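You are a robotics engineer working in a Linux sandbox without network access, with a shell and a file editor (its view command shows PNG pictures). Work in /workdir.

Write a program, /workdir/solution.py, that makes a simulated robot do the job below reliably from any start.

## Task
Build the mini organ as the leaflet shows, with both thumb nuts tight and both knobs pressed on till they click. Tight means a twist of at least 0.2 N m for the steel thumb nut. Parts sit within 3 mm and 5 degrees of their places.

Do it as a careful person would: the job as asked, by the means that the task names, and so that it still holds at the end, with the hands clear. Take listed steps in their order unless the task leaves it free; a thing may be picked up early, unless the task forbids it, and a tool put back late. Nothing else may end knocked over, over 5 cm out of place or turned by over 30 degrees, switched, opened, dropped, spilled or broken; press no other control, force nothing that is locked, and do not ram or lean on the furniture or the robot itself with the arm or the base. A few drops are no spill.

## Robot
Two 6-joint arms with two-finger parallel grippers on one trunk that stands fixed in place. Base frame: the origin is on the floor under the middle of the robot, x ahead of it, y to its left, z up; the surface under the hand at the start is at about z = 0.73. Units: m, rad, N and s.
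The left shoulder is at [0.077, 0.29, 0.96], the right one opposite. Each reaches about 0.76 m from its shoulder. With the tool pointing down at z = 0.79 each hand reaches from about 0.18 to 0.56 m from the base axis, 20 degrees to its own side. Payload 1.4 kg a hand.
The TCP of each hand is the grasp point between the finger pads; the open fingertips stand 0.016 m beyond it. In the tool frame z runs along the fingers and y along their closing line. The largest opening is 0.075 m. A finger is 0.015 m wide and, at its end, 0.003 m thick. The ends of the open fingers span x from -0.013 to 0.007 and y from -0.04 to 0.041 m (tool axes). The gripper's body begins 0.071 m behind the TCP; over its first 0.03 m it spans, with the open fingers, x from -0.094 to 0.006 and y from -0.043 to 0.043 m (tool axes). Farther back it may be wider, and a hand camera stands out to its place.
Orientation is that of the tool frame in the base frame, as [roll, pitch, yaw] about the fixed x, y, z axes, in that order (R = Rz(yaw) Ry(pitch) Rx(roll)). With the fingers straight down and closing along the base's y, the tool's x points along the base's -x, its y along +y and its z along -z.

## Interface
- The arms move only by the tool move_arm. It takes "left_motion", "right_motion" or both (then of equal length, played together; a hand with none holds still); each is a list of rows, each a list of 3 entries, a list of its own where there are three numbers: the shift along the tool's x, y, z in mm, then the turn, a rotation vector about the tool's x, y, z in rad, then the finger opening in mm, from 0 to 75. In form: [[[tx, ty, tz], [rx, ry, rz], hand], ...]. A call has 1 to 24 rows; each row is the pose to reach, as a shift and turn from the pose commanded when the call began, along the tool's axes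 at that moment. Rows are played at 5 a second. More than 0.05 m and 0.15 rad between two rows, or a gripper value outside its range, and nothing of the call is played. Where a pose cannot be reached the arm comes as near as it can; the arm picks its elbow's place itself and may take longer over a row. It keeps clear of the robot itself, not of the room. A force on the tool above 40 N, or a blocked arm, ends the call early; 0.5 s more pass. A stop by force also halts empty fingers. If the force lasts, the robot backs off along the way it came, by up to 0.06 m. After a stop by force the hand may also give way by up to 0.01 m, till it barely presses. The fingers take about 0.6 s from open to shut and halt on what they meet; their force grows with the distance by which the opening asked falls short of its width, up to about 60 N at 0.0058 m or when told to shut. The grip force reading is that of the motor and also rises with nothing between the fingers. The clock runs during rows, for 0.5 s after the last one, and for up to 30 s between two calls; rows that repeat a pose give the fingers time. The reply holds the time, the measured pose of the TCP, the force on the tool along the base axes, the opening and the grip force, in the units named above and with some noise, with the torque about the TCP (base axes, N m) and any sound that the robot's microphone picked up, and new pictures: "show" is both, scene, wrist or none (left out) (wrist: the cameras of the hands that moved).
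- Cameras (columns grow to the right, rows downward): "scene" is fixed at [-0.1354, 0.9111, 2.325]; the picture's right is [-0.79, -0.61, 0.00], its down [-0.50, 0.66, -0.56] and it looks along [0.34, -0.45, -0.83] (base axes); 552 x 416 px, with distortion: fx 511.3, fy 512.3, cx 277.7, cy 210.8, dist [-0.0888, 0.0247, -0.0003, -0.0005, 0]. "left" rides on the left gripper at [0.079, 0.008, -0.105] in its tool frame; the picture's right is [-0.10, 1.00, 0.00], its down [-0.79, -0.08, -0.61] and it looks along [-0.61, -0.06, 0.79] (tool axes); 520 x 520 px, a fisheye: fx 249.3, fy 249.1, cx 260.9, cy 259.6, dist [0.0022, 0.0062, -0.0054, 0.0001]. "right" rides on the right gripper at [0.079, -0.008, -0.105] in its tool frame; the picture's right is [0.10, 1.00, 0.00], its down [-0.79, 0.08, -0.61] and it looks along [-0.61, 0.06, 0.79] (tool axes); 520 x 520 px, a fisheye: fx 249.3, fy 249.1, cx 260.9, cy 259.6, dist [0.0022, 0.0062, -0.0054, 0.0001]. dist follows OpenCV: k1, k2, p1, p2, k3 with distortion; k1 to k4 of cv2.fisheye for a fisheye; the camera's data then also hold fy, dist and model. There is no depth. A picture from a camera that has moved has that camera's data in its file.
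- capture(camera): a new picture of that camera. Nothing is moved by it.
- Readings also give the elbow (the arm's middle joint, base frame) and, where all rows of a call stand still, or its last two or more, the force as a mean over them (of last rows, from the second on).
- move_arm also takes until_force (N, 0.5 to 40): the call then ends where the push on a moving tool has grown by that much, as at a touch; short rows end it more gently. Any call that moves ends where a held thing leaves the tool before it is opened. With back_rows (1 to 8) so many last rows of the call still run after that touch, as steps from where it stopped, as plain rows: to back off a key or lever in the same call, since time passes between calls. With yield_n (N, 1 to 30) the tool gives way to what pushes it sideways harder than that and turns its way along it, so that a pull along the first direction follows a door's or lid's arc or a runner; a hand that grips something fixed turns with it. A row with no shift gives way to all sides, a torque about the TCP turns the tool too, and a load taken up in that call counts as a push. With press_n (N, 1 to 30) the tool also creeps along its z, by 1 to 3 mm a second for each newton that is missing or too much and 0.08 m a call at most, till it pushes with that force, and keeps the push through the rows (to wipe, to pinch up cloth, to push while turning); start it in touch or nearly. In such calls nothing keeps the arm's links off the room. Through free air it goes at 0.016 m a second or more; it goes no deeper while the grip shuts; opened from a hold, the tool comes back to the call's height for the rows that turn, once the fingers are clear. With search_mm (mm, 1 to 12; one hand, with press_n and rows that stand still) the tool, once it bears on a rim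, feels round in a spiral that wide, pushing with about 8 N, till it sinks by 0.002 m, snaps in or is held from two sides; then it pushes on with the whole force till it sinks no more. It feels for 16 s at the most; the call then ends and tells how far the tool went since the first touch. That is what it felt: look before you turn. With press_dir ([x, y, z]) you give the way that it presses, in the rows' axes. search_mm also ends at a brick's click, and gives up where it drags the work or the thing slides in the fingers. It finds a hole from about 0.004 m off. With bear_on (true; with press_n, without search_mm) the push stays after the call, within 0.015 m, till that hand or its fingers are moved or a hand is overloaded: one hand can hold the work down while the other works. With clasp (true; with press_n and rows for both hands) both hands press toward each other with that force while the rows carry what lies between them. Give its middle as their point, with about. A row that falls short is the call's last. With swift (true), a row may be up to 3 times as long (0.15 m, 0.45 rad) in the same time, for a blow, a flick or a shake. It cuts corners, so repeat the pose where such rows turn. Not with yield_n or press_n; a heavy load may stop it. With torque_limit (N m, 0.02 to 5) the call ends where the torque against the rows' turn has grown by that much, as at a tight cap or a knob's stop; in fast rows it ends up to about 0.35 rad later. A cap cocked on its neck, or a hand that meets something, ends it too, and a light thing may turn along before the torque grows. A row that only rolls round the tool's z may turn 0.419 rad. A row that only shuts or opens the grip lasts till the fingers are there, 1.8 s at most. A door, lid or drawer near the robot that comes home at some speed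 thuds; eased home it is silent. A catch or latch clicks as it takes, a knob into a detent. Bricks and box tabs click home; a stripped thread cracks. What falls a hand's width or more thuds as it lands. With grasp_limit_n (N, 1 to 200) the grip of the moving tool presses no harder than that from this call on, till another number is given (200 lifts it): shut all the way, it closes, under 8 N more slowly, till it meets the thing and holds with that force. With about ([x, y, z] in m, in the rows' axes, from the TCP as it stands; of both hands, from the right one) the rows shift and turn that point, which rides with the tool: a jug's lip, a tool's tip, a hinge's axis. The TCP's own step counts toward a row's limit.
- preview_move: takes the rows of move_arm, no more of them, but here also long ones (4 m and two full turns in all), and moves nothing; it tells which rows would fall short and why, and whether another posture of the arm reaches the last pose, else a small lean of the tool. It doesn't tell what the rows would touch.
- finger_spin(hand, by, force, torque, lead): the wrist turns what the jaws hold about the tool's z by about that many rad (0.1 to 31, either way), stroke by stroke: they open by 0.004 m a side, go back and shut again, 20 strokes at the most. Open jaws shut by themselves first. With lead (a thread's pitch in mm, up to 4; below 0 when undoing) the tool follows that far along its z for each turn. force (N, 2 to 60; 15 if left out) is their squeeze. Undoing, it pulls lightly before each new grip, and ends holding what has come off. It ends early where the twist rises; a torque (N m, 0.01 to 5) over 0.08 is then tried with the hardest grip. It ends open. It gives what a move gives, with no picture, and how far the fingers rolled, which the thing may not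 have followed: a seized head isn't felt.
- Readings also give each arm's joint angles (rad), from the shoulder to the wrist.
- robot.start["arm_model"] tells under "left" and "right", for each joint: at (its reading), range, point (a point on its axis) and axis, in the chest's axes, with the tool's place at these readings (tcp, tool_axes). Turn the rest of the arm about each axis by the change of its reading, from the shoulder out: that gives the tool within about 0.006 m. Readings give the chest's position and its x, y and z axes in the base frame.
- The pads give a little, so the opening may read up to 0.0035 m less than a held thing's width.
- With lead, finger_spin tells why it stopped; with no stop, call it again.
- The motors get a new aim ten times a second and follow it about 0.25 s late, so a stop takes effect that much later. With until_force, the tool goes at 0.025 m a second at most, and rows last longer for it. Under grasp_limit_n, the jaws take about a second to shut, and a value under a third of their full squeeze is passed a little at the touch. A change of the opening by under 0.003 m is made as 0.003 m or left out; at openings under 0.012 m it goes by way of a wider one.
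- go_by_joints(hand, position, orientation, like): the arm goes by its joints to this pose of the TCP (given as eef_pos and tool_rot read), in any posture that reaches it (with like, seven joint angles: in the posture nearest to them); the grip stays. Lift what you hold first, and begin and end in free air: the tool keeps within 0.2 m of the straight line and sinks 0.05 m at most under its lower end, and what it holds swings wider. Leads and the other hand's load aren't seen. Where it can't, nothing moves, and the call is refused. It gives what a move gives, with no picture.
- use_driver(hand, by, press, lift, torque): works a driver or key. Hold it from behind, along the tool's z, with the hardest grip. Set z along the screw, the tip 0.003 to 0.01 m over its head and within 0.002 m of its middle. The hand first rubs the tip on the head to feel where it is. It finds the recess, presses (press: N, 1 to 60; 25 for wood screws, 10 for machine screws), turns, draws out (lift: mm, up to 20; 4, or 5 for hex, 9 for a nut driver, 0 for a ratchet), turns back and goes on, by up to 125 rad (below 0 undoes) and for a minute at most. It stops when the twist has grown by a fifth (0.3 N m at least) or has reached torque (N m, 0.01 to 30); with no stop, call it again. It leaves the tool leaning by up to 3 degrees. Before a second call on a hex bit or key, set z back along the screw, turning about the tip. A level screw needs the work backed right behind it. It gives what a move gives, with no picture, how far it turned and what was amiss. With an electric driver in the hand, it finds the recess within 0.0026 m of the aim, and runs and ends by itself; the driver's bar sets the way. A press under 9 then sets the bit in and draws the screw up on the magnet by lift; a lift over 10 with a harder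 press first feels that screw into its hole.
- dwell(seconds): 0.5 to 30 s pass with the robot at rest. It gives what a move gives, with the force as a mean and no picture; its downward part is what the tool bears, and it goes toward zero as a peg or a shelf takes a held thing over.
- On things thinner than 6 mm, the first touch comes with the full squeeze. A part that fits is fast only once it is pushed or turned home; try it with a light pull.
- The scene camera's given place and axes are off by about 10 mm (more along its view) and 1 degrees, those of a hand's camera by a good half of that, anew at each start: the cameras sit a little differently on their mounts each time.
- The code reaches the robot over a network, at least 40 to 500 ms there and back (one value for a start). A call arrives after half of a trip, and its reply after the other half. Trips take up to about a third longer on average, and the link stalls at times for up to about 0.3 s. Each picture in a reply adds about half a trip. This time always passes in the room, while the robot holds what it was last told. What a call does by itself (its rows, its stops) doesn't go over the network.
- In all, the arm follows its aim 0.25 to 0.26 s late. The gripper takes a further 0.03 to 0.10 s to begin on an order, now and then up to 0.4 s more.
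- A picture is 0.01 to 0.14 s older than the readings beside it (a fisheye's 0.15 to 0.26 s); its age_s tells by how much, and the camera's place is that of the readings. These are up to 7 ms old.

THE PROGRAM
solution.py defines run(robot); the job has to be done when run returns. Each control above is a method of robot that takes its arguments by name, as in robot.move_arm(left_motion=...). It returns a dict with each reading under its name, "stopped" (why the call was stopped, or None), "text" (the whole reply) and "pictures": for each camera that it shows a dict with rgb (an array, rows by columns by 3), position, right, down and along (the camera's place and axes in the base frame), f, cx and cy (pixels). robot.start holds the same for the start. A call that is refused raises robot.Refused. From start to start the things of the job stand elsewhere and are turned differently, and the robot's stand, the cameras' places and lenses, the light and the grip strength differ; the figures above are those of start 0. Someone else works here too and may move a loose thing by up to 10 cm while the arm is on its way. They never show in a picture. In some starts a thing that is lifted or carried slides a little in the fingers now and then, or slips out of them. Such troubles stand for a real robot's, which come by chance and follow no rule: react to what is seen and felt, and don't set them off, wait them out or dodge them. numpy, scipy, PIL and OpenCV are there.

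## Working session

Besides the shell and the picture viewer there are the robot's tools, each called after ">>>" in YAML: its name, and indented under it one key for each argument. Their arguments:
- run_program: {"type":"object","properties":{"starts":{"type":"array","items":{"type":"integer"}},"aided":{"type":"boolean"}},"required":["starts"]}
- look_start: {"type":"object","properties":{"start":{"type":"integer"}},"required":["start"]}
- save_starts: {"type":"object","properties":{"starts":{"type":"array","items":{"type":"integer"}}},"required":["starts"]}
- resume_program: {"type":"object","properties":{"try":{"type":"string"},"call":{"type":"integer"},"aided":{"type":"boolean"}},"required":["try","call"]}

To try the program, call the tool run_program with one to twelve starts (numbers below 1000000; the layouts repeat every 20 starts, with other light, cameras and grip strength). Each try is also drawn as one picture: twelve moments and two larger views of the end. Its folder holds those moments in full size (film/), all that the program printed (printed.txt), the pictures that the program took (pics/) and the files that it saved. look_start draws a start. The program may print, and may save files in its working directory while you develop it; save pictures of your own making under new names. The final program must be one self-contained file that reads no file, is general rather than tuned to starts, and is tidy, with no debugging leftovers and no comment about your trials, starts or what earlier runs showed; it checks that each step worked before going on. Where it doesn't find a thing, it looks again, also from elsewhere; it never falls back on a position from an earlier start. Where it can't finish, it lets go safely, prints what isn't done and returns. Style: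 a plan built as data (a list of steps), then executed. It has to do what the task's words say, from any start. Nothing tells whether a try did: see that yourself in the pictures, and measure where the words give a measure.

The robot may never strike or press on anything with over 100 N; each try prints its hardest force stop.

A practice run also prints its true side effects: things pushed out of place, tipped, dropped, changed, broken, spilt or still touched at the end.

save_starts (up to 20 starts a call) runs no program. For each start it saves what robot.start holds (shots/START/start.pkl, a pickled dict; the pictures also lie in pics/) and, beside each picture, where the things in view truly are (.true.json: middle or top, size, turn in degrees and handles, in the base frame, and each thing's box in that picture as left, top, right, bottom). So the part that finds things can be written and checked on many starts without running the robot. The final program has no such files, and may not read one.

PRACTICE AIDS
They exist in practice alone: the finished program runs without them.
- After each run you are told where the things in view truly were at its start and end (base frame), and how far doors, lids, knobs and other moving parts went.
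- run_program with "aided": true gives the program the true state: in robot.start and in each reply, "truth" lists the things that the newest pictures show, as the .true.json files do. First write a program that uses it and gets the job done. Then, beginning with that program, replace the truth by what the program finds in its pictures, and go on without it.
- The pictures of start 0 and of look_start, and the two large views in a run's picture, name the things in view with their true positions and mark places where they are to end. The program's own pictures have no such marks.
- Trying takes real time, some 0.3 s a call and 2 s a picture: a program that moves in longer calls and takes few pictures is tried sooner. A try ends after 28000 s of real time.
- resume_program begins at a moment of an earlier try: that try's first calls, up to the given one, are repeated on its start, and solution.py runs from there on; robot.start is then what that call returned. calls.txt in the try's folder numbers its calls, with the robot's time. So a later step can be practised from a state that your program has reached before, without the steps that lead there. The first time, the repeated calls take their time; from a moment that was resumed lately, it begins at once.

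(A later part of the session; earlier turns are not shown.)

```bash
cd /workdir; cat src/60_motion.py; cat src/80_worker.py
```

```text
# ---------------------------------------------------------------- moving an arm

WIDE_OPEN = 75.
TRAVEL_HEIGHT = MAT_TOP + 122


class Stuck(Exception):
    """Something that was tried has not worked."""


def aloft(tools, most=1000.):
    """The tool poses lifted to where a hand and its load pass over the work, or by so much on the way there.

    Near the robot's chest the way leads outward and higher, and fingers that point back at it are turned down.
    """
    high = np.array(tools).reshape(-1, 4, 4)
    x, z = high[:, 0, 3], high[:, 2, 3]
    outward = (CHEST_FRONT + 100 - x).clip(0)
    rise = (TRAVEL_HEIGHT + 0.3 * (CHEST_FRONT + 200 - x - outward).clip(0) - z).clip(1)
    share = (most / rise).clip(0, 1)
    angles = share * (np.arcsin(-high[:, 0, 2]) - 10 * DEG).clip(0)
    high[:, :3, :3] = Rotation.from_rotvec(np.outer(angles, (0, -1, 0))).as_matrix() @ high[:, :3, :3]
    x += share * outward
    z += share * rise
    return high.reshape(np.shape(tools))


class Arm(Hand):
    """A hand that can be moved. Goals are true poses of the tool; commands are what the robot is told.

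    Each joint rests short of its command by a droop that changes slowly, by its friction and by what it pushes.
    """

    FRICTION = np.array([2.6, 5.9, 3., 2.5, 2., 2.8]) / 1000
    STIFFNESS = np.array([80, 80, 80, 10, 10, 10]) * 1000.
    MOST_ROWS = 22
    # The outline of the open gripper, from levels of z, half the width and the values of x.
    LEVELS = [(16, 40, (7, -6)), (2, 42, (7, -17)), (-13, 45, (7, -28)), (-27, 51, (7, -41)), (-41, 56, (7, -54)),
              (-57, 62, (7, -66)), (-70, 45, (-95,)), (-105, 45, (7, -95)), (-150, 40, (7, -95))]
    OUTLINE = np.array([(x, side * y, z, 1) for z, y, xs in LEVELS for x in xs for side in (1, -1)])

    def __init__(self, robot, belief, name):
        super().__init__(belief, robot.start, name)
        self.robot, self.reply, self.sounds = robot, robot.start, ''
        self.command, self.opening = self.reading, WIDE_OPEN
        self.droop, self.trail = np.zeros(6), np.zeros(6)
        self.usable = (self.chain.limits + (0.02, -0.02)).T

    def strain(self, tools):
        """How awkward each of a stack of tool poses is; endless where it cannot be taken."""
        tools = np.reshape(tools, (-1, 4, 4))
        base, flange = (inverse(nudged(np.eye(4), self.errors[part])) for part in (self.BASE, self.FLANGE))
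        joints = self.chain.solve(base @ tools @ flange) - self.joint_errors(self.chain.home)
        spare = np.minimum(joints - self.chain.limits[:, 0], self.chain.limits[:, 1] - joints).min(1) - 0.04
        bent = joints[:, 2] - 0.61
        x, y, z, _ = (tools @ np.c_[self.mount[:, 3], self.OUTLINE.T]).transpose(1, 0, 2)
        radii = np.r_[26, np.zeros(len(self.OUTLINE))]
        over_or_under = np.maximum(z - CHEST_TOP, CHEST_BOTTOM - z).clip(0)
        off_chest = np.maximum(np.hypot((x - CHEST_FRONT).clip(0), over_or_under), abs(y) - CHEST_SIDE - 20) - radii - 9
        off_shoulder = np.hypot(x - self.chain.points[0, 0], y - self.chain.points[0, 1]) - radii - 74
        own_side = tools[:, 1, 3] * self.side + (tools[:, 0, 3] - 180).clip(50, 220)
        margins = np.array([spare / 0.15, bent / 0.4, off_chest.min(1) / 15, off_shoulder.min(1) / 20, own_side / 100])
        return np.where((margins > 0).all(0), 3 * ((1 - margins).clip(0) ** 2).sum(0), np.inf)

    def joints_for(self, tool):
        """The joint readings at which the tool truly has a pose."""
        reading = tool @ inverse(self.pose) @ self.reading
        for _ in range(4):
            reading = reading @ inverse(self.corrected(reading, self.chain.solve(reading)[0])) @ tool
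        return self.chain.solve(reading)[0]

    def trailing(self, trail, change):
        """How far friction keeps the joints behind their command, once that has changed by so much."""
        full = self.FRICTION * np.sign(change)
        return full + (trail - full) * np.exp(-abs(change) / (1.5 * self.FRICTION))

    def yielding(self, joints, push):
        """How far the joints give while the fingertips push with a force."""
        tool, points, axes = self.chain.forward(joints)
        return np.cross(axes, apply(tool, (0, 0, FINGER_TIP - 5)) - points) @ push / self.STIFFNESS

    def take_reply(self, reply):
        """Takes in the readings, and tells whether the call ran to its end."""
        self.reply = reply
        self.sounds += str(reply.get('heard', ''))
        self.take_readings(reply)
        if reply['stopped'] or 'as far as' in reply['text']:
            self.command, self.trail, self.reply = self.reading, np.zeros(6), dict(reply, pictures={})
            return False
        return True

    def play(self, commands, touching=False, **options):
        """Sends one call of rows. Unless the hand may touch something, the droop is learnt from it."""
        steps = [offset(self.command, command) for command in commands]
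        told = self.chain.solve([self.command] + commands)
        rows = [[step[:3].tolist(), step[3:].tolist(), float(self.opening)] for step in steps]
        reply = self.robot.move_arm(**{self.name + '_motion': rows}, **options)
        self.command = pose(commands[-1][:3, 3], rot(rotvec(commands[-1])))
        if not self.take_reply(reply):
            return False
        for change in np.diff(told, axis=0):
            self.trail = self.trailing(self.trail, change)
        if not touching:
            surplus = told[-1] - self.chain.solve(self.reading)[0] - self.trail - self.droop
            self.droop = (self.droop + min(0.4 + length(told[-1] - told[0]), 0.8) * surplus).clip(-0.04, 0.04)
        return True

    def legs(self, start, end, pace):
        """Eased rows from one command to another, in pieces that fit into a call. The wrist keeps off the shoulder."""
        first, last = self.chain.solve([start, end])
        wrist = apply(inverse(self.chain.tool), self.chain.centre)
        spokes = [(apply(frame, wrist) - self.chain.points[0])[:2] for frame in (start, end)]
        errors = [offset(self.chain.forward(joints)[0], frame) for joints, frame in ((first, start), (last, end))]

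        def between(share):
            frame = nudged(self.chain.forward(first + share * (last - first))[0], errors[0] + share * (errors[1] - errors[0]))
            straight = start + share * (end - start)
            spoke = spokes[0] + share * (spokes[1] - spokes[0])
            least = min(length(spokes[0]) + share * (length(spokes[1]) - length(spokes[0])), 240)
            return shift(*apply(straight - frame, wrist)[:2] + unit(spoke) * max(least - length(spoke), 0), (straight - frame)[2, 3]) @ frame

        marks = [between(share) for share in np.linspace(0, 1, 17)]
        needed = 16 * np.pi / 2 * max(max(length(step[:3]) / pace, length(step[3:]) / 0.14) for step in map(offset, marks, marks[1:]))
        count = max(needed, min(1 + 3 * np.sqrt(needed), 10))
        pieces = int(np.ceil(count / self.MOST_ROWS))
        eased = (1 - np.cos(np.linspace(0, np.pi, int(np.ceil(count / pieces)) + 1)[1:])) / 2
        return [[between((piece + share) / pieces) for share in eased] for piece in range(pieces)]

    def go(self, *tools, push=(0, 0, 0), pace=40., touching=False, **options):
        """Goes through the poses, coming to rest at each, and tells whether nothing stopped it."""
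        touching = touching or any(push)
        start, trail, rows = self.command, self.trail, []
        for tool in tools:
            wanted, told = self.joints_for(tool), self.chain.solve(start)[0]
            aim, joints = wanted + self.droop + self.yielding(wanted, push), told
            for _ in range(8):
                joints = aim + self.trailing(trail, joints - told)
            end = self.chain.forward(joints.clip(*self.usable))[0]
            for leg in self.legs(start, end, pace):
                if len(rows + leg) > self.MOST_ROWS:
                    if not self.play(rows, touching):
                        return False
                    rows = []
                rows += leg
            start, trail = end, self.trailing(trail, joints - told)
        return self.play(rows + rows[-1:], touching, **options)

    def travel(self, tool, **options):
        """Goes to a pose by way of the free air over the table."""
        far = length((tool - self.pose)[:2, 3]) > 25 or length(offset(self.pose, tool)[3:]) > 0.2
        above = [aloft(end) for end in (self.pose, tool) if far and end[2, 3] < aloft(end)[2, 3] - 12]
        return self.go(*above, tool, **options)

    def rise(self, **options):
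        return self.go(aloft(shift(z=10) @ self.pose), **options)

    def miss(self, tool):
        """Where the fingertips are, from where a pose of the tool would have them."""
        return apply(self.pose - tool, (0, 0, FINGER_TIP))

    def set_fingers(self, opening, **options):
        self.opening = min(opening, WIDE_OPEN)
        return self.play([self.command], touching=True, **options)

    def sweep(self, tools, push=(0, 0, 0), **options):
        """Lets the fingers come to their opening, then goes through poses close to each other without a rest."""
        commands, told, trail = [self.command], self.chain.solve(self.command)[0], self.trail
        for wanted in map(self.joints_for, tools):
            aim = wanted + self.droop + self.yielding(wanted, push)
            trail = self.trailing(trail, aim + trail - told)
            told = aim + trail
            commands.append(self.chain.forward(told.clip(*self.usable))[0])
        return self.play(commands + commands[-1:], touching=True, swift=True, **options)

    @property
    def twist(self):
        """The torque with which the hand turns something clockwise, in N m."""
        return self.reply[self.name + '_wrist_torque'][2]

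    def picture(self):
        """The picture that came with the last move, or else a new one."""
        if self.name not in self.reply['pictures']:
            self.play([self.command], touching=True)
            return self.robot.capture(camera=self.name)['pictures'][self.name]
        return self.reply['pictures'][self.name]

    def viewpoint(self, place, yaw):
        """A pose from which the camera looks down on a place, as nearly along the yaw as is easy."""
        options = list(itertools.product(range(-80, 241, 40), range(-10, 41, 10), range(-90, 91, 30)))
        tools = aloft([flat(*place[:2], MAT_TOP + 139 + max(pitch, 0), yaw + aside * DEG) @ shift(-back) @ pointing(0, pitch * DEG)
                       for back, pitch, aside in options])
        cameras = tools @ self.mount
        eyes = cameras[:, :3, 3]
        ahead = (unit((*place[:2], MAT_TOP) - eyes) * cameras[:, :3, 2]).sum(1)
        costs = self.strain(tools) + abs(np.array(options)) @ (1 / 100, 1 / 60, 1 / 60) + 10 * (0.8 - ahead).clip(0)
        costs += (CHEST_FRONT + 20 - eyes[:, 0]).clip(0) / 8
        return tools[costs.argmin()] if np.isfinite(costs.min()) else None

    def park(self):
        rest = shift(270, self.side * 400, MAT_TOP + 200) @ pointing(self.side * 0.3, 0.15)
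        if length((rest - self.pose)[:3, 3]) > 30:
            self.travel(rest)


# ---------------------------------------------------------------- looking around

class Watcher:
    """Both arms, and what they know about the scene."""

    # Places to look at on each side, from the case as it is first found: ahead, outward, and the outward yaw.
    SURVEY = [(-60, 40, -20), (-110, 130, -70), (-100, 250, 0), (-90, 390, 50), (70, 390, 10), (70, 250, -30)]

    def __init__(self, robot):
        self.belief = Belief()
        self.scene = Scene(self.belief)
        self.arms = [Arm(robot, self.belief, name) for name in ('left', 'right')]

    def look(self, arm, target=None, search=False):
        """Learns from a picture. It is searched for all things if asked, and otherwise for those just lost."""
        look, known = Look(self.scene, arm, arm.picture()), len(self.scene.things)
        if arm.finger_views < 6 and arm.gap > WIDE_OPEN - 2:
            look.follow_fingers()
        look.follow_all(target)
        if not self.scene.case:
            look.discover_case()
        if search and self.scene.case:
            self.scene.mat.add(look.view, arm.camera)
            look.discover(PATCHES[1:])
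        elif len(self.scene.things) < known:
            look.discover(self.scene.missing())
        return look

    def give_way_to(self, arm):
        for other in self.arms:
            if other is not arm:
                other.park()

    def look_at(self, arm, place, yaw, search=True):
        tool = arm.viewpoint(place, yaw)
        if tool is not None:
            self.give_way_to(arm)
            arm.opening = WIDE_OPEN
            arm.travel(tool, show='wrist')
            self.look(arm, search=search)

    def survey(self):
        for y, x in itertools.product((30, 180, -150), (420, 520, 320)):
            if not self.scene.case:
                self.look_at(self.arms[y < 0], (x, y), 0, search=False)
        if not self.scene.case:
            raise Stuck('the case is not to be seen')
        middle = self.scene.case.pose[:2, 3]
        for arm in self.arms:
            for ahead, outward, yaw in self.SURVEY:
                self.look_at(arm, middle + (ahead, outward * arm.side), yaw * DEG * arm.side)
        self.scene.surveyed = True
        self.search(self.scene.mat.tour(), lambda: not self.scene.missing())

    def look_down_on(self, place):
        self.look_at(self.arms[int(place[1] < 0)], self.scene.mat.nearest(place), 0)

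    def verify(self):
        """Looks again, from elsewhere, at the things that have only been seen from one place."""
        for thing in self.scene.loose():
            place = self.scene.mat.nearest(thing.pose[:3, 3])
            for aside in ((0, 0, 0), (-80, 0, 0), (0, -80 * np.sign(place[1]), 0)):
                if thing in self.scene.things and not thing.sure:
                    note('verify', thing.kind, thing.pose[:2, 3])
                    self.look_down_on(place + aside)
            if thing in self.scene.things and not thing.sure:
                self.scene.forget(thing)

    def search(self, places, found):
        """Looks at one place after the other till the test is met."""
        self.verify()
        for place in places:
            if not found():
                note('search', place, [p.kinds[0] for p in self.scene.missing()])
                self.look_down_on(place)
                self.verify()

    def search_after_loss(self):
        """Looks around the place where a thing was last lost."""
        place, self.scene.last_loss = self.scene.last_loss, None
        if place is not None:
            self.search(place[:2] + [(0, 0), (60, 90), (-60, 90), (-60, -90), (60, -90)], lambda: not self.scene.missing())

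    def look_closely(self, thing):
        thing.best_view = 0.
        self.look_down_on(thing.pose[:3, 3])

    def find(self, part):
        """The loose things that are a certain part. If none is known, its look-alikes and then all places are looked at."""
        self.search_after_loss()
        for thing in sorted(self.scene.loose(), key=lambda thing: thing.best_view):
            if not self.scene.loose(part) and thing.part in look_alikes(part) and self.scene.surplus(thing.part) > 0:
                self.look_closely(thing)
        self.search(self.scene.mat.tour(), lambda: any(len(thing.failed_grasps) != 3 for thing in self.scene.loose(part)))
        if not self.scene.loose(part):
            raise Stuck(f'no {part} is to be seen')
        return self.scene.loose(part)
```

```bash
cd /workdir; cat src/70_grasps.py; cat src/85_handling.py
```

```text
# ---------------------------------------------------------------- choosing grasps and places

# A grasp has the tool's pose in the thing's frame, the width that it spans, its cost, how the thing
# has to lean when it is put down, and the kind that it is after that.
Grasp = namedtuple('Grasp', 'tool width cost rest outcome')
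Move = namedtuple('Move', 'cost thing arm grasp taken place seat')
HOVER = 70.


def holds(kind):
    """Where an upright thing may be taken: the fingertips' place, the width there, the tool's yaw, and a cost."""
    if kind in WHITE_KEYS:
        left, right = TAIL_CUTS[kind]
        middle, width = (right - left) / 2, 22.3 - left - right
        return ([((x, middle, z), width, 0, cost) for x, z, cost in ((-12, 4, 0), (-2, 4, 0.1), (-8, 9.5, 0.15), (22, 5, 0.4), (52, 4, 0.9))]
                + [((-48, 0, 5), 22.3, 0, 0.9)])
    return {
        'black key': [((x, 0, z), 10.3, 0, cost) for x, z, cost in ((0, 17.5, 0), (-25, 17.5, 0.5), (33, 6, 0.9))],
        'strip': [((0, y, 0.8), 13.8, 90, abs(y) / 80) for y in (0, 25, -25, 50, -50)],
        'board': [((0, 0, 7), 23.8, 0, 0), ((0, 0, 6), 13.6, 90, 0.1)],
        'cover': [((0, y, z), 58.5, 90, abs(y) / 70 + z / 30) for y in (0, 23.5, -23.5, 50, -50, 80, -80) for z in (2.5, 5.2)],
        'nut': [((0, 0, 4.5), 24, yaw, 0) for yaw in range(0, 180, 30)],
        'knob': [((0, 0, 4.5), 21.5, yaw, 0) for yaw in range(0, 180, 30)],
        'case': [((-89, y, 14), 6, 90, 0) for y in (0, 20, -20, 40, -40, 60, -60)]
        + [((x, y, 22), 23.2, 0, 0.3) for x in (-78, -45, -10) for y in (106.1, -106.1)],
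    }[kind]


def upright_grasps(kind):
    for (tips, width, yaw, cost), flip, pitch in itertools.product(holds(kind), (0, 180), (-37, -30, -20, -10, 0, 5, 10, 20, 30, 38, 45)):
        tool = shift(*tips) @ shift(z=5 * abs(np.sin(pitch * DEG))) @ pointing((yaw + flip) * DEG, pitch * DEG) @ shift(z=-FINGER_TIP)
        if all(gripper_shape(round(width + 2)).distance(apply(inverse(tool @ shift(x)), SHAPES[kind].points)).min() > 0 for x in (-2, 2)):
            yield Grasp(tool, width, cost + (abs(pitch) / 12 if kind in ROUND else abs(pitch - 4) / 70), np.eye(4), kind)


# How a toppled part is taken, in its upright frame: the point between the pads, how far the tips go beyond it,
# the way that they close, the width, and the leans from which the part falls upright by itself.
TOPPLED_HOLDS = {
    **dict.fromkeys(WHITE_KEYS, [((x, 0, 8), 3, (0, 0, 1), 16, (32,)) for x in (-42, -5)]),
    'black key': [((-13, 0, 21.4), 0.5, (0.987, 0, 0.16), 67, (3, 10))],
    'nut': [((0, 0, 8.5), 5, (1, 0, 0), 24, (15, 30))],
    'knob': [((0, 0, 8), 5, (1, 0, 0), 21.5, (15, 30))],
}


def toppled_grasps(kind):
    """The grasps that set a toppled part upright, and those that only move it to where that is easier."""
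    part, frame = TOPPLED[kind]
    for (point, depth, closing, width, leans), flip, pitch in itertools.product(TOPPLED_HOLDS[part], (1, -1), (-37, -28, -15, 0, 15, 30, 44)):
        across = flip * frame[:3, :3] @ closing
        tool = shift(*apply(frame, point)) @ pointing(np.arctan2(-across[0], across[1]), pitch * DEG) @ shift(z=depth - FINGER_TIP)
        yield Grasp(tool, width, 5 + abs(pitch) / 50, np.eye(4), kind)
        for angle in leans:
            rest = turn(*unit(np.cross(UP, frame[:3, 2])) * angle * DEG) @ inverse(frame)
            rest = shift(z=-apply(rest, SHAPES[kind].corners)[:, 2].min()) @ rest
            if apply(rest @ tool, gripper_shape(round(width)).corners)[:, 2].min() > 1:
                yield Grasp(tool, width, (pitch / 50) ** 2 + (np.pi - lean(rest @ tool)) ** 2 + angle / 60, rest, part)


@lru_cache(maxsize=None)
def grasps(kind):
    return list(toppled_grasps(kind) if kind in TOPPLED else upright_grasps(kind))


def askew(grasp, yaw, roll):
    """The tool's pose for taking a thing at a slant, which the closing fingers then straighten."""
    tips = shift(*apply(grasp.tool, (0, 0, FINGER_TIP)))
    lift = shift(z=max((grasp.width / 2 + 6) * abs(roll) * DEG + 0.8 - tips[2, 3], 0))
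    return lift @ tips @ turn(z=yaw * DEG) @ turn(*np.cross(grasp.tool[:3, 1], UP) * roll * DEG) @ inverse(tips) @ grasp.tool


class Planner:
    """Finds the arm and the grasp that take a thing to its seat, or to a spot from which that can be done."""

    SLANTS = [(yaw, roll) for yaw in (0, 18, -18, 36, -36, 54, -54) for roll in (0, 8, -8, 17, -17)]
    DETOUR = 2.

    def __init__(self, scene, arms):
        self.scene, self.arms = scene, arms

    def room(self, tool, gap, bodies):
        """How far the gripper stays from some bodies, each a kind and a pose; up to 12 mm."""
        gripper, least = gripper_shape(round(gap)), 12.
        for kind, frame in bodies:
            shape, between = OBSTACLES[kind], inverse(frame) @ tool
            if length(between[:3, 3] - shape.middle) < shape.radius + 170:
                points = apply(between, gripper.points)
                points = points[shape.bounds.distance(points) < 12]
                if len(points):
                    least = min(least, shape.distance(points).min(), gripper.distance(apply(inverse(between), shape.points)).min())
        corners = apply(tool, gripper.corners)
        return least if (corners[:, 2] > self.scene.mat.floor(corners)).all() else -1.

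    def others(self, thing):
        return [(other.kind, other.pose) for other in self.scene.things if other is not thing]

    def opening(self, thing, frame, tool, width):
        """The opening that leaves the fingers most room around a thing at a pose, and that room."""
        bodies, best = self.others(thing) + [(thing.kind, frame)], (width + 6, -9.)
        for gap in sorted({min(WIDE_OPEN, width + extra) for extra in (26, 18, 12, 7)}, reverse=True):
            if best[1] < (gap - width) / 2:
                best = max(best, (gap, self.room(frame @ tool, gap, bodies)), key=lambda option: option[1])
        return best

    def drop(self, thing, seat, grasp, heights):
        """The first of some heights over its seat at which the fingers have room to let the thing go; else endless."""
        return next((height for height in heights
                     if self.room(self.scene.case.pose @ shift(z=height) @ seat @ grasp.tool, grasp.width + 4, self.others(thing)) > 0), np.inf)

    @staticmethod
    def strain(arm, tools):
        return np.maximum(arm.strain(tools), 0.5 * arm.strain(aloft(tools))).reshape(tools.shape[:-2])

    def pickups(self, thing, slants, choice=None):
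        """All ways to take the thing up, as moves that lead nowhere yet."""
        options = [(grasp, askew(grasp, *slant), length(slant) / 12) for grasp in choice or grasps(thing.kind) for slant in slants]
        tools = thing.pose @ np.array([option[1] for option in options])
        strains = np.array([self.strain(arm, tools) for arm in self.arms]) + [option[2] for option in options]
        for failed in thing.failed_grasps:
            strains += 1 + 3 / (1 + (((tools - thing.pose @ failed) * (2, 2, 2, 1 / 15)) ** 2).sum((1, 2)))
        strains[:, tools[:, 2, 2] > -0.55] = np.inf
        moves = []
        for number in np.argsort(strains.min(0) + [option[0].cost for option in options])[:70]:
            grasp, taken, _ = options[number]
            room = self.opening(thing, thing.pose, taken, grasp.width)[1] if np.isfinite(strains[:, number]).any() else 0
            if room > 1:
                moves += [Move(strain + grasp.cost + max(0, 4 / room - 0.8), thing, arm, grasp, taken, None, None)
                          for arm, strain in zip(self.arms, strains[:, number]) if np.isfinite(strain)]
        return moves

    def seatings(self, thing, seat):
        """All ways to set the thing on its seat, as moves that start nowhere yet."""
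        part, moves = thing.part, []
        turns = 12 if part in ROUND else 2 if part in ('strip', 'board') else 1
        seats = np.array([seat @ turn(z=2 * np.pi * number / turns) for number in range(turns)])
        tools = (self.scene.case.pose @ seats)[:, None] @ np.array([grasp.tool for grasp in grasps(part)])
        drops = (0, 3, 6.8) if part in WHITE_KEYS else (0, 2)
        for arm in self.arms:
            for grasp, strains in zip(grasps(part), self.strain(arm, tools).T):
                for number in np.argsort(strains)[:min(4, np.isfinite(strains).sum())]:
                    cost = 1.5 * strains[number] + 2 * grasp.cost + self.drop(thing, seats[number], grasp, drops) / 10
                    if np.isfinite(cost):
                        moves.append(Move(cost, thing, arm, grasp, None, None, seats[number]))
                        break
        return moves

    def spots(self, thing, outcome, reserved):
        """The free places on the mat for what a thing will be, and a cost for how tight each is."""
        mat, shape = self.scene.mat, SHAPES[outcome]
        free = ((mat.inside(mat.cells) > -4) & (mat.cells[..., 0] > CHEST_FRONT + 35)).astype(np.uint8)
        for corners in [apply(frame, SHAPES[kind].corners) for kind, frame in self.others(thing)] + reserved:
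            cv2.fillConvexPoly(free, cv2.convexHull(np.round((corners - mat.cells[0, 0])[:, :2] / mat.CELL).astype(np.int32)), 0)
        clear = cv2.distanceTransform(free, cv2.DIST_L2, 3) * mat.CELL
        outline = np.array(list(itertools.product(*(np.linspace(low, high, int(2 + (high - low) / 18))
                                                    for low, high in zip(shape.low[:2], shape.high[:2])), [0])))
        stride = 6 if thing.part in ROUND else 3
        cells = np.argwhere(clear[::stride, ::stride] > 14) * stride
        frames, costs = [], []
        for yaw in np.arange(0, 360, 30 if thing.part in ROUND else 15) * DEG + heading(mat.frame):
            steps = np.round(apply(turn(z=yaw), outline)[:, :2] / mat.CELL).astype(int) @ (1, clear.shape[1])
            gaps = clear.take(steps[:, None] + cells @ (clear.shape[1], 1), mode='clip').min(0)
            kept = (gaps > 13) & ((gaps < 26) | (cells % 6 == 0).all(1))
            frames += [flat(*mat.cells[row, column], yaw) for row, column in cells[kept]]
            costs += list(((36 if outcome == thing.kind else 70) - gaps[kept]).clip(0) / 12)
        return np.reshape(frames, (-1, 4, 4)), np.array(costs)

    def cheapest_at(self, moves, frames):
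        """For each frame, the least cost of one of the moves with the thing put there, and that move's number."""
        tools = [move.grasp.rest @ move.grasp.tool for move in moves]
        rows = 2 if moves[0].grasp.outcome in ROUND else slice(3)
        unlike = {(moves[n].arm, *tools[n][rows, :3].round(2).flat, round(tools[n][1, 3] / 120)): n
                  for n in np.argsort([-move.cost for move in moves])}
        best = list(unlike.values())
        costs = np.array([moves[n].cost + self.strain(moves[n].arm, frames @ tools[n]) for n in best])
        return costs.min(0), np.array(best)[costs.argmin(0)]

    def reach_cost(self, frames):
        """How hard it is to work straight down on the studs and shafts, with the case at each of the frames."""
        total = 0
        for x, y, toll in ((STUD_X, STUD_Y, 1), (SHAFT_X, SHAFT_Y, 0.12)):
            for side in (1, -1):
                total += np.min([arm.strain(frames @ shift(x, side * y, 85) @ pointing(-0.3 * arm.side, pitch * DEG)) + pitch * toll
                                 for arm in self.arms for pitch in (0, 5, 10, 20)], axis=0).clip(0, 20)
        return total

    @staticmethod
    def swept(thing, frame):
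        """The corners of the area that a thing crosses as it slides to a frame, with a margin."""
        corners = thing.shape.bounds.corners + 15 * np.sign(thing.shape.bounds.corners)
        return np.vstack([apply(thing.pose, corners), apply(frame, corners)])

    def in_the_way(self, thing, frame):
        hull = ConvexHull(self.swept(thing, frame)[:, :2]).equations
        return [other for other in self.scene.things if other is not thing and not other.parent
                and (apply(other.pose, other.shape.points)[:, :2] @ hull[:, :2].T + hull[:, 2]).max(1).min() < 0]

    def handy_place(self):
        """Where the case is best worked on, weighing the reach against the trouble of getting it there."""
        case = self.scene.case
        steps = np.array(list(itertools.product(range(-140, 1, 10), range(-130, 131, 10))))
        frames = np.array([shift(*step) @ case.pose for step in steps])
        costs = self.reach_cost(frames) + np.linalg.norm(steps, axis=1) / 100 + steps.any(1)
        costs[[self.scene.mat.inside(apply(frame, case.shape.bounds.corners)).min() < -7 or frame[0, 3] < 335 for frame in frames]] += 99
        return min((cost + sum(0.7 + (other.kind in WHITE_KEYS) for other in self.in_the_way(case, frame)), n, frame)
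                   for n, (cost, frame) in enumerate(zip(costs, frames)) if cost < costs.min() + 4)[2]

    def plan_pull(self, frame):
        """The best move that draws the case to a frame, held where the pull does not turn it; or None."""
        case = self.scene.case
        way = unit((inverse(case.pose) @ frame)[:3, 3])
        ahead = [grasp._replace(cost=grasp.cost + abs(np.cross(way, tips)[2]) / 20)
                 for grasp in grasps('case') for tips in [apply(grasp.tool, (0, 0, FINGER_TIP))] if way @ tips > 70]
        moves = [move._replace(cost=move.cost + self.strain(move.arm, frame @ move.grasp.tool), place=frame)
                 for move in self.pickups(case, self.SLANTS[:1], ahead)]
        return min((move for move in moves if np.isfinite(move.cost)), key=lambda move: move.cost, default=None)

    def plan_rake(self, thing):
        """The best move that draws a far thing nearer with both fingertips behind it, or None."""
        middle, moves = apply(thing.pose, thing.shape.middle), []
        across = wrapped(2 * heading(thing.pose) + np.pi * (thing.part in KEYS)) / 2
        behind = flat(*middle[:2], self.scene.mat.floor(middle) + 6, across)
        behind = behind @ shift(apply(inverse(behind) @ thing.pose, thing.shape.corners)[:, 0].max() + 20)
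        for step in itertools.product(range(-200, -20, 25), (0, 25, -25, 50, -50)):
            place = shift(*step) @ thing.pose
            others = self.in_the_way(thing, place)
            if self.scene.case not in others and self.scene.mat.inside(apply(place, thing.shape.corners)).min() > 0:
                for arm, pitch in itertools.product(self.arms, (10, 20, 30, 38)):
                    tool = behind @ pointing(0, pitch * DEG) @ shift(z=-FINGER_TIP)
                    cost = arm.strain([tool, shift(*step) @ tool]).sum() + len(others) + abs(step[1] / step[0]) * 4 + pitch / 50
                    cost += abs(length((place[:3, 3] - arm.chain.points[0])[:2]) - 400) / 15
                    if np.isfinite(cost) and self.room(tool, WIDE_OPEN, self.others(None)) > 1:
                        moves.append(Move(cost, thing, arm, None, inverse(thing.pose) @ tool, place, None))
        return min(moves, key=lambda move: move.cost, default=None)

    def plan_put(self, pickups, seatings, reserved):
        """The best of the pickups with a free spot to end at, from which the thing can be taken on; or None."""
        thing, outcome = pickups[0].thing, pickups[0].grasp.outcome
        frames, costs = self.spots(thing, outcome, list(reserved))
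        if not len(frames):
            return None
        first, numbers = self.cheapest_at(pickups, frames)
        if not seatings or outcome in TOPPLED:
            seatings = [Move(grasp.cost, thing, arm, grasp._replace(rest=np.eye(4)), None, None, None)
                        for arm in self.arms for grasp in grasps(outcome) if grasp.outcome == thing.part]
        relays = [Move(grasp.cost + 2 * self.DETOUR, thing, arm, grasp._replace(rest=np.eye(4)), None, None, None)
                  for arm in {move.arm for move in seatings} - {move.arm for move in pickups} for grasp in grasps(outcome)]
        costs += first + self.cheapest_at(seatings + relays, frames)[0].clip(0, 14) + self.DETOUR
        costs += sum(np.linalg.norm((frames - end.pose)[:, :2, 3], axis=1) for end in (thing, self.scene.case)) / 1500
        for number in np.argsort(costs)[:min(300, np.isfinite(costs).sum())]:
            move = pickups[numbers[number]]._replace(cost=costs[number], place=frames[number])
            if self.room(shift(z=3) @ move.place @ move.grasp.rest @ move.grasp.tool, move.grasp.width + 7, self.others(thing)) > 3:
                return move
        return None

    def plan(self, thing, seat, reserved=(), beat=np.inf):
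        """The best next move for a thing, or None. Without a seat it is only put out of the reserved areas."""
        pickups = self.pickups(thing, self.SLANTS[:1])
        if min((move.cost for move in pickups), default=9) > 2.5:
            pickups += self.pickups(thing, self.SLANTS[1:])
        seatings = [] if seat is None else self.seatings(thing, seat)
        moves = [pickup._replace(cost=pickup.cost + seating.cost, seat=seating.seat) for pickup in pickups for seating in seatings
                 if pickup.arm is seating.arm and pickup.grasp is seating.grasp]
        for outcome in sorted({thing.part, thing.kind} if seatings or seat is None else ()):
            some = [move for move in pickups if move.grasp.outcome == outcome]
            least = min((move.cost for move in some), default=np.inf) + min((move.cost for move in seatings), default=0)
            if least + self.DETOUR < min([move.cost for move in moves] + [beat]):
                moves += filter(None, [self.plan_put(some, seatings, reserved)])
        return min((move for move in moves if move.cost < beat), key=lambda move: move.cost, default=None)

    def plan_strokes(self, tool_at):
        """The arm that can best turn a nut, and the yaws at which its clockwise strokes begin and end."""
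        yaws, options = np.arange(2 * np.pi, -2 * np.pi, -0.1), []
        for arm in self.arms:
            strains = self.strain(arm, np.array([tool_at(yaw) for yaw in yaws]))
            for count in range(14, 38):
                worst = np.lib.stride_tricks.sliding_window_view(strains, count).max(1)
                options.append((worst.min() + 100 / count, arm, yaws[worst.argmin()], yaws[worst.argmin() + count - 1]))
        cost, *best = min(options, key=lambda option: option[0])
        return best if np.isfinite(cost) else None


# ---------------------------------------------------------------- handling things

class Handler(Watcher):
    """Takes things up and puts them down."""

    GRIPS = {'strip': 18, 'board': 40}

    def __init__(self, robot):
        super().__init__(robot)
        self.planner, self.last_move = Planner(self.scene, self.arms), None

    def approach(self, move):
        """Brings the open fingers to both sides of a thing; False if it is not as it was thought to be."""
        arm, thing, planned = move.arm, move.thing, move.thing.pose
        self.give_way_to(arm)
        arm.opening = WIDE_OPEN
        top = apply(planned, thing.shape.corners)[:, 2].max() - apply(planned @ move.taken, (0, 0, FINGER_TIP))[2]
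        near = move.taken @ shift(z=(min(top, 20) + 6) / (planned @ move.taken)[2, 2])
        for way, tool, height in ((arm.travel, move.taken, HOVER), (arm.go, near, 0)):
            way(aloft(thing.pose @ tool, height), show='wrist')
            found, miss = thing in self.look(arm, thing).found, arm.miss(aloft(thing.pose @ tool, height))
            note('pick', thing.kind, found, 'moved', offset(planned, thing.pose) / spread(1, 1), 'miss', miss)
            if not found or length(miss) > 0.2 * height + 13 or (abs(offset(planned, thing.pose)) > spread(10, 12)).any():
                return False
            arm.opening, room = self.planner.opening(thing, thing.pose, move.taken, move.grasp.width)
            if room < 5 and height:
                arm.set_fingers(arm.opening)
        for _ in range(2):
            if abs(arm.miss(thing.pose @ near) @ arm.pose[:3, 1]) > 0.5 * room:
                arm.go(thing.pose @ near @ shift(z=2))
        arm.go(thing.pose @ move.taken, touching=True)
        return length(arm.miss(thing.pose @ move.taken)) < 4

    def pick(self, move):
        """Takes hold of a thing, and tells whether that worked."""
        arm, thing, width = move.arm, move.thing, move.grasp.width
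        if self.approach(move):
            origin = thing.pose
            arm.set_fingers(0, grasp_limit_n=self.GRIPS.get(thing.kind, 55))
            error = offset(arm.pose @ shift(z=FINGER_TIP), thing.pose @ move.taken @ shift(z=FINGER_TIP))
            note('shut', error / spread(1, 1), 'gap %.1f of %.1f' % (arm.gap, width), arm.reply[arm.name + '_grip_force'])
            if -4 < arm.gap - width < 2:
                slid = nudged(shift(z=FINGER_TIP), error * (1, 0, 1, 0, 1, 0)) @ shift(z=-FINGER_TIP)
                thing.pass_to(arm, slid @ inverse(move.grasp.tool), spread((0.7, 0.7, 1), 1))
                self.last_move, thing.failed_grasps = move._replace(place=origin), []
                return True
            arm.set_fingers(max(arm.gap, width) + 7)
            self.belief.loosen(thing, Scene.FLAT)
        note('PICK FAILED', thing.kind)
        arm.rise()
        thing.best_view = 0.
        thing.failed_grasps.append(move.taken)
        if len(thing.failed_grasps) > 5 and thing in self.scene.loose():
            self.scene.forget(thing)
        return False

    def carry(self, move, way, frame, **options):
        """Moves the held thing to a pose in one of the arm's ways, and looks at it there."""
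        arm, thing = move.arm, move.thing
        way(frame @ inverse(self.as_held(move)), show='wrist', **options)
        if arm.gap < move.grasp.width - 5:
            self.scene.forget(thing)
            raise Stuck(f'the {thing.part} has slipped out of the fingers')
        look = self.look(arm)
        note('carry', 'FT'[thing in look.found] + 'FT'[self.scene.case in look.found], offset(inverse(move.grasp.tool), thing.local) / spread(1, 1), *(['at', offset(self.scene.case.pose @ move.seat, thing.pose) / spread(1, 1)] if move.seat is not None else []))
        return look

    @staticmethod
    def slide(move):
        """How the held thing has shifted and turned between the pads."""
        pads = shift(z=FINGER_TIP - 5)
        return offset(pads, move.thing.local @ move.grasp.tool @ pads)

    def as_held(self, move):
        """The thing's pose in the hand, without a wide swing, which setting it down undoes."""
        slide, pads = self.slide(move), shift(z=FINGER_TIP - 5)
        if length(slide[3:]) < 10 * DEG:
            return move.thing.local
        return pads @ shift(*slide[:3]) @ inverse(move.grasp.tool @ pads)

    def put(self, move):
        """Puts the held thing down on the mat. One that was toppled is let go leaning, and falls upright."""
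        arm, thing, place = move.arm, move.thing, move.place @ move.grasp.rest
        self.carry(move, arm.travel, shift(z=45) @ place)
        arm.go(shift(z=-0.8) @ place @ inverse(self.as_held(move)), touching=True)
        resting, righted = arm.pose @ self.as_held(move) @ inverse(move.grasp.rest), move.grasp.outcome != thing.kind
        arm.set_fingers(move.grasp.width + 8 if righted else self.planner.opening(thing, place, move.grasp.tool, move.grasp.width)[0])
        thing.kind, thing.best_view = move.grasp.outcome, 0. if righted else thing.best_view
        thing.pass_to(None, flat(*resting[:2, 3], MAT_TOP, heading(resting)), Scene.FLAT if righted else spread((2, 2, 0.3), (0.3, 0.3, 2)))
        if righted:
            arm.go(arm.pose @ shift(z=-30))
        arm.rise(show='wrist')
        self.look(arm)

    def free_hands(self):
        """Puts down what is still held, and raises both hands."""
        move = self.last_move
        if move and move.thing.parent is move.arm and move.thing in self.scene.things:
            if move.thing is self.scene.case:
                self.leave_case(move)
            else:
                self.put(self.planner.plan_put([move._replace(cost=0)], [], []) or move)
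        for arm in self.arms:
            if arm.pose[2, 3] < TRAVEL_HEIGHT - 15:
                arm.set_fingers(arm.gap + 6)
                arm.rise()

    def rake(self, move):
        arm, thing = move.arm, move.thing
        self.give_way_to(arm)
        arm.opening = WIDE_OPEN
        arm.travel(aloft(thing.pose @ move.taken, HOVER), show='wrist')
        if thing in self.look(arm, thing).found:
            step = (move.place - thing.pose)[:2, 3]
            arm.go(thing.pose @ move.taken, touching=True)
            arm.go(shift(*step + 12 * unit(step)) @ thing.pose @ move.taken, pace=15, touching=True)
            thing.pass_to(None, move.place, spread((6, 6, 0.3), (0.3, 0.3, 5)))
            arm.go(shift(*-6 * unit(step), 25) @ arm.pose)
            self.look_at(arm, move.place[:2, 3], 0)

    def pull(self, move):
        """Draws the case over the mat."""
        arm, case = move.arm, move.thing
        goal = move.place @ inverse(case.local)
        arm.go(goal, push=4 * unit((goal - arm.pose)[:3, 3]), pace=12)
        note('pulled', arm.miss(goal), offset(goal, arm.pose)[3:] / DEG, arm.reply[arm.name + '_contact_force'])
        arm.go(shift(*arm.miss(goal)[:2]) @ goal, touching=True)
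        self.leave_case(move)

    def leave_case(self, move):
        arm, case = move.arm, move.thing
        case.pass_to(None, flat(*case.pose[:2, 3], MAT_TOP, heading(case.pose)), spread((5, 5, 0.2), (0.1, 0.1, 4)))
        arm.set_fingers(move.grasp.width + 10)
        arm.rise()
        self.look_at(arm, case.pose[:2, 3] - (40, 0), 0, search=False)
        note('case at', case.pose[:3, 3], heading(case.pose) / DEG)
```

```bash
cd /workdir; cat src/88_building.py; cat src/90_plan.py; cat dev/x4.py; cat dev/build.sh
```

```text
# ---------------------------------------------------------------- building

class Builder(Handler):
    """Fits the parts into the case."""

    # How far over its seat a part first meets the pins that guide it, and where these enter it.
    ENTRIES = {'board': (7, [(0, 66, 0), (0, -66, 0)]), 'strip': (3.5, [(0, 85, 0), (0, -85, 0)]),
               **dict.fromkeys(WHITE_KEYS, (21, [(58.1, 0, 0), (-51.9, 0, 0)])), 'black key': (21, [(34.7, 0, 0), (-46, 0, 0)]),
               'cover': (23, [(0, STUD_Y, 0), (0, -STUD_Y, 0)]), 'nut': (8, [(0, 0, 0)]), 'knob': (9.5, [(0, 0, 0)])}
    # Where a part is aimed, from its seat, each time that it has not gone on.
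    AIMS = [(0, 0), (0, 0), (1.1, 0), (-1.1, 0), (0, 1.1), (0, -1.1)]
    SEATED = spread((0.5, 0.5, 1.5), 0.7)
    # The height at which a nut meets its thread, the opening that clears it, and the twist aimed at (N m).
    THREAD, AROUND_NUT, TIGHT = 5., 38., 0.38

    def clear_way(self, thing, place):
        """Puts aside all that lies between a thing and a place, the largest first, and tells whether that worked."""
        for _ in range(14):
            self.search_after_loss()
            others = sorted(self.planner.in_the_way(thing, place), key=lambda other: -other.shape.radius)
            move = next(filter(None, (self.choose([other], None, [self.planner.swept(thing, place)]) for other in others)), None)
            if not move:
                return not others
            if self.pick(move):
                self.put(move)
        return False

    def bring_near(self):
        """Draws the case to where both hands can work on it from above, if there is room for that."""
        place = self.planner.handy_place()
        note('handy', place[:2, 3], 'from', self.scene.case.pose[:2, 3])
        for _ in range(3):
            if length((place - self.scene.case.pose)[:2, 3]) > 9 and self.clear_way(self.scene.case, place):
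                move = self.planner.plan_pull(place)
                if move and self.pick(move):
                    self.pull(move)

    def choose(self, things, seat, reserved=()):
        move = None
        for thing in things:
            move = self.planner.plan(thing, seat, reserved, move.cost if move else np.inf) or move
        note('PLAN', move and (move.thing.kind, move.thing.pose[:2, 3].round().tolist(), move.arm.name, 'cost %.1f' % move.cost, apply(move.grasp.tool, (0, 0, 16)).round().tolist(), 'pitch %.0f' % (np.arcsin(-move.grasp.tool[2, 0]) / DEG), move.place is not None and move.place[:2, 3].round().tolist()))
        return move

    def fetch(self, part, seat):
        """Takes up a part so that it can be seated, and tells how. One out of reach is looked at, then raked nearer."""
        looked = False
        for _ in range(10):
            things = self.find(part)
            move = self.choose(things, seat)
            if not move and not looked:
                self.look_closely(things[0])
                looked = True
            elif not move:
                move = self.planner.plan_rake(things[0])
                note('RAKE', move and move.place[:2, 3])
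                if not move or not self.clear_way(move.thing, move.place):
                    self.search(self.scene.mat.tour(), lambda: self.scene.loose(part) != things)
                    raise Stuck(f'the {part} cannot be reached')
                self.rake(move)
            elif self.pick(move):
                if move.place is None:
                    return move
                self.put(move)
        raise Stuck(f'the {part} could not be taken up')

    def over_seat(self, move, height, aim=(0, 0)):
        return self.scene.case.pose @ shift(*aim, height) @ move.seat

    def misfit(self, move):
        """Where the thing's holes are, from their places on the seat, along the axes of the case."""
        return apply(inverse(self.scene.case.pose) @ move.thing.pose - move.seat, self.ENTRIES[move.thing.kind][1])

    def bring_over(self, part, seat):
        """Fetches a part and holds it well over its seat."""
        move = self.fetch(part, seat)
        look = self.carry(move, move.arm.travel, self.over_seat(move, self.ENTRIES[part][0] + 28))
        if move.thing not in look.found or length(self.misfit(move)[0, :2]) > 20:
            look = self.carry(move, move.arm.travel, self.over_seat(move, self.ENTRIES[part][0] + 28, (-20, 0)))
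        if (abs(self.slide(move)) > spread((12, 5, 7), 10)).any():
            raise Stuck(f'the {part} has slid in the fingers')
        return move

    def set_on(self, move, goes_on):
        """Lines the held thing up just over its pins, and tries one aim after the other till it goes on."""
        kind = move.thing.kind
        for aim in self.AIMS:
            for height in (4, 3, 2.5, 2):
                self.carry(move, move.arm.go, self.over_seat(move, self.ENTRIES[kind][0] + height, aim))
                if abs(self.misfit(move)[:, :2] - aim).max() < (0.8 if kind in ROUND else 1.1):
                    break
            if goes_on(move, aim):
                return
            note('NOT ON', kind, self.misfit(move).ravel())
            move.arm.go(shift(z=self.ENTRIES[kind][0] + 7 - self.misfit(move)[:, 2].mean()) @ move.arm.pose, touching=True)
        raise Stuck(f'the {kind} does not go on')

    def lower(self, move, aim):
        """Lowers the held thing onto its pins, as far as the fingers have room, and tells whether it went down."""
        entry = self.ENTRIES[move.thing.kind][0]
        held = move.grasp._replace(tool=inverse(move.thing.local))
        drop = min(self.planner.drop(move.thing, move.seat, held, np.arange(0, entry / 2, 1.5)), entry / 2)
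        for height in [entry - 7] * (entry > 15) + [drop - 1]:
            self.carry(move, move.arm.go, self.over_seat(move, height, aim), touching=True)
            if self.misfit(move)[:, 2].max() > max(height, 0) + (5 if move.thing.kind == 'knob' or height > 5 else 3.2):
                return False
        return True

    def let_go(self, move):
        move.thing.pass_to(self.scene.case, move.seat, self.SEATED)
        move.arm.set_fingers(move.grasp.width + 4)

    def off_seat(self, move):
        """Raises the hand, and tells how far from its seat the thing is seen; endless if it is plainly not there."""
        move.arm.rise(show='wrist')
        look = self.look(move.arm, move.thing)
        match = look.matches.get(move.thing)
        note('SEATED', move.thing.kind, move.thing in look.found, offset(move.seat, move.thing.local) / spread(1, 1))
        return np.inf if match and match.shown > 0.5 and match.paint < 0.2 and match.edges < 0.45 else abs(self.misfit(move)).max()

    def press(self, move, force):
        """Presses on top of a thing that has been let go, with the fingers shut."""
        arm, tool = move.arm, self.over_seat(move, 0) @ move.grasp.tool
        tips = apply(move.grasp.tool, (0, 0, FINGER_TIP))
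        depth = 60 * (1 - move.thing.shape.entries(tips + 60 * UP, tips[None]).min().clip(0, 1))
        arm.set_fingers(0)
        arm.go(shift(z=depth + 16) @ tool)
        for push in (0, force, 0):
            arm.go(shift(z=depth) @ tool, push=-push * UP, touching=True)
        move.thing.pass_to(self.scene.case, move.seat, self.SEATED)

    def confirm(self, move):
        """Checks that a thing is on its seat. If it is not, it counts as loose again."""
        distance, thing = self.off_seat(move), move.thing
        if distance > 5:
            thing.pass_to(None, thing.pose, spread(2, 2))
            if np.isinf(distance):
                self.scene.forget(thing)
            raise Stuck(f'the {thing.kind} is not on its seat')

    def insert(self, part, seat):
        move = self.bring_over(part, seat)
        self.set_on(move, self.lower)
        self.let_go(move)
        if self.off_seat(move) > (4 if part == 'strip' else 2.5):
            self.press(move, 4)
            self.confirm(move)
        move.thing.pass_to(self.scene.case, shift(z=(move.seat - move.thing.local)[2, 3]) @ move.thing.local, spread(0.4, 0.3))

    def press_on(self, seat):
        """Presses a knob onto its shaft till it clicks."""
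        move = self.bring_over('knob', seat)
        arm = move.arm
        arm.sounds = ''
        self.set_on(move, self.lower)
        tool = shift(z=-1) @ arm.pose
        for force in (18, 27):
            if 'snap' not in arm.sounds:
                arm.go(tool, push=-force * UP)
                note('pushed', arm.reply[arm.name + '_contact_force'], arm.sounds)
        arm.go(tool, touching=True)
        self.let_go(move)
        for force in (22, 29):
            self.confirm(move)
            if 'snap' in arm.sounds:
                return
            self.press(move, force)
        self.confirm(move)
        if 'snap' not in arm.sounds:
            move.thing.pass_to(None, move.thing.pose, spread(1, 1))
            raise Stuck('the knob does not click')

    def set_nut_on(self, seat):
        """Sets a nut on the start of its thread. It first touches the cover, to learn at what height it hangs."""
        move = self.bring_over('nut', seat)
        arm, beside = move.arm, (0, -24 * np.sign(seat[1, 3]))

        def touch(height, aim):
            arm.go(self.over_seat(move, height, aim) @ inverse(move.thing.local), touching=True)
            self.carry(move, arm.go, self.over_seat(move, height, aim), push=-2.5 * UP)
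            note('touch', (inverse(self.scene.case.pose) @ arm.pose)[2, 3], arm.reply[arm.name + '_contact_force'])
            return (inverse(self.scene.case.pose) @ arm.pose)[2, 3]

        self.carry(move, arm.go, self.over_seat(move, 11, beside))
        level = touch(0, beside)
        link = carrier(inverse(move.thing.pose)) @ (move.thing.sway() - self.scene.case.sway())
        self.belief.observe(link[2:3], -self.misfit(move)[:, 2], np.array([0.3]))
        arm.go(shift(z=13) @ arm.pose)
        self.set_on(move, lambda _, aim: touch(self.THREAD, aim) - level < self.THREAD + 1.4)
        move.thing.pass_to(self.scene.case, shift(z=self.THREAD) @ seat, spread((0.3, 0.3, 1), 0.5))
        arm.go(arm.pose, touching=True)
        arm.set_fingers(self.AROUND_NUT)
        return move.thing

    def screw_on(self, seat):
        """Puts a nut on its stud, unless one is there, and turns it down stroke by stroke till it is tight."""
        there = [thing for thing in self.scene.things if thing.parent is self.scene.case and thing.kind == 'nut'
                 and length((thing.local - seat)[:2, 3]) < 10]
        nut = there[0] if there else self.set_nut_on(seat)

        def tool_at(yaw, height=0.):
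            return flat(*(self.scene.case.pose @ seat)[:3, 3], yaw) @ shift(z=height + 4 + FINGER_TIP) @ pointing(0, 0) @ shift(1.5)

        strokes = self.planner.plan_strokes(tool_at)
        if not strokes:
            raise Stuck('the nut cannot be reached for turning')
        arm, first, last = strokes
        note('STROKES', arm.name, first, last)
        if length(arm.miss(tool_at(first))) > 20 or lean(arm.pose) < 172 * DEG:
            self.give_way_to(arm)
            arm.opening = self.AROUND_NUT
            arm.travel(tool_at(first, 30), show='wrist')
            self.look(arm, nut)
            arm.go(tool_at(first, 18))
        height = self.THREAD
        for _ in range(int(60 / (first - last)) + 6):
            now = (first + last) / 2 + wrapped(heading(arm.pose) + np.pi - (first + last) / 2)
            arm.opening = self.AROUND_NUT
            arm.sweep([tool_at(yaw, 0.6 * height + 1) for yaw in steps_between(now, first, 0.3)], show='wrist')
            height = self.nut_height(arm, nut, seat)
            arm.opening = 0
            if height > (first - last) / (2 * np.pi) + 0.65:
                arm.sweep([tool_at(yaw, 0.6 * height - 0.5) for yaw in steps_between(first, last, 0.3)], grasp_limit_n=15)
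                note('stroke', 'twist %.2f gap %.1f' % (arm.twist, arm.gap), arm.miss(tool_at(last, 0.6 * height - 0.5)))
            elif self.tighten(arm, tool_at, first, last):
                arm.set_fingers(self.AROUND_NUT)
                arm.rise(show='wrist')
                self.look(arm, nut)
                return
        raise Stuck('the nut does not get tight')

    def nut_height(self, arm, nut, seat):
        """How far over its seat a nut stands on its stud."""
        for lift in (20, 40, 0):
            self.belief.loosen(nut, spread((0, 0, 1), 0))
            if nut in self.look(arm, nut).found and length((nut.local - seat)[:2, 3]) < 4:
                note('NUT', (nut.local - seat)[:3, 3], self.scene.case.pose[:2, 3], heading(self.scene.case.pose) / DEG)
                return float(np.clip((nut.local - seat)[2, 3], 0, self.THREAD + 1))
            note('NUT not seen')
            arm.go(shift(z=lift) @ arm.pose, show='wrist')
        self.scene.forget(nut)
        raise Stuck('the nut has come off its stud')

    def tighten(self, arm, tool_at, first, last):
        """Turns slowly, with a hard grip and pressing the case down, and tells whether the twist got high enough."""
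        push = -7 * UP
        arm.sweep([tool_at(first)], push=push, grasp_limit_n=55)
        free = arm.sweep([tool_at(yaw) for yaw in steps_between(first, max(first - 2.1, last + 0.6), 0.1)], push=push, torque_limit=0.2)
        note('slow', free, 'twist %.2f gap %.1f' % (arm.twist, arm.gap), arm.reply[arm.name + '_contact_force'])
        stop = heading(arm.pose) + np.pi
        for number in range(0 if free and arm.twist < 0.12 else 9):
            arm.sweep([tool_at(stop - 0.07 * (number + 1))], push=push)
            note('lean', 'twist %.2f gap %.1f' % (arm.twist, arm.gap), 'turned %.2f' % wrapped(stop - heading(arm.pose) - np.pi))
            if arm.twist > self.TIGHT or number > 1 and arm.twist < 0.1:
                break
        tight = arm.twist > self.TIGHT - 0.07 and arm.gap > 20
        arm.sweep([tool_at(heading(arm.pose) + np.pi)])
        return tight


# ---------------------------------------------------------------- the plan

Step = namedtuple('Step', 'name action arguments')
ATTEMPTS = 4


def make_plan():
    """The steps of the leaflet, in its order."""
    notes = ['low C', 'D', 'E', 'F', 'G', 'A', 'B', 'high C']
    whites = {'C/F key': (0, 3), 'D/G/A key': (1, 4, 5), 'E/B key': (2, 6), 'high C key': (7,)}
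    sides = (('left', 1), ('right', -1))
    return [
        Step('find the parts', Builder.survey, ()),
        Step('draw the case within reach', Builder.bring_near, ()),
        Step('lay the board in', Builder.insert, ('board', shift(SHAFT_X, 0, 16.2))),
        Step('lay the contact strip in', Builder.insert, ('strip', shift(-29, 0, 12))),
        Step('draw the case on, now that there is more room', Builder.bring_near, ()),
        *(Step(f'put the {notes[number]} key on its pins', Builder.insert, (part, shift(-14.1, WHITE_PLACES[number], 20)))
          for part, numbers in whites.items() for number in numbers),
        *(Step(f'put black key {number} on its pins', Builder.insert, ('black key', shift(9.3, y, 20)))
          for number, y in enumerate(BLACK_PLACES, 1)),
        Step('put the cover on', Builder.insert, ('cover', shift(STUD_X, 0, 42.8))),
        *(Step(f'screw the {name} thumb nut tight', Builder.screw_on, (shift(STUD_X, side * STUD_Y, 54.8),)) for name, side in sides),
        *(Step(f'press the {name} knob on', Builder.press_on, (shift(SHAFT_X, side * SHAFT_Y, 56.6),)) for name, side in sides),
    ]


def attempt(robot, builder, step):
    """Tries a step a few times, each time with free hands, and tells whether it got done."""
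    for _ in range(ATTEMPTS):
        try:
            builder.free_hands()
            step.action(builder, *step.arguments)
            return True
        except (Stuck, robot.Refused) as trouble:
            note('STUCK', trouble)
            print(f'Trouble with "{step.name}": {trouble}')
    return False


def run(robot):
    builder, plan = Builder(robot), make_plan()
    while plan and attempt(robot, builder, plan[0]):
        plan.pop(0)
    attempt(robot, builder, Step('take the hands away', Builder.give_way_to, (None,)))
    print('Not done: ' + '; '.join(step.name for step in plan) if plan else 'The organ is built.')
T_MAX = 1700
_attempt = attempt
def attempt(robot, builder, step):
    note('STEP', step.name)
    if robot.t > T_MAX and 'hands' not in step.name: return False
    ok = _attempt(robot, builder, step); snap(builder)
    if not ok: print('FAILED', step.name); note('FAILED', step.name)
    return True
ATTEMPTS = 3
def experiment(r): _run(r)
#!/bin/bash
# usage: build.sh [experiment file]
cd /workdir
if [ -z "$1" ]; then cat src/[0-9]*.py | grep -v '^ *note(' > solution.py; else cat src/[0-9]*.py dev/rec.py dev/$1 > solution.py; fi
python -m py_compile solution.py && rm -rf __pycache__ && wc -l solution.py
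```

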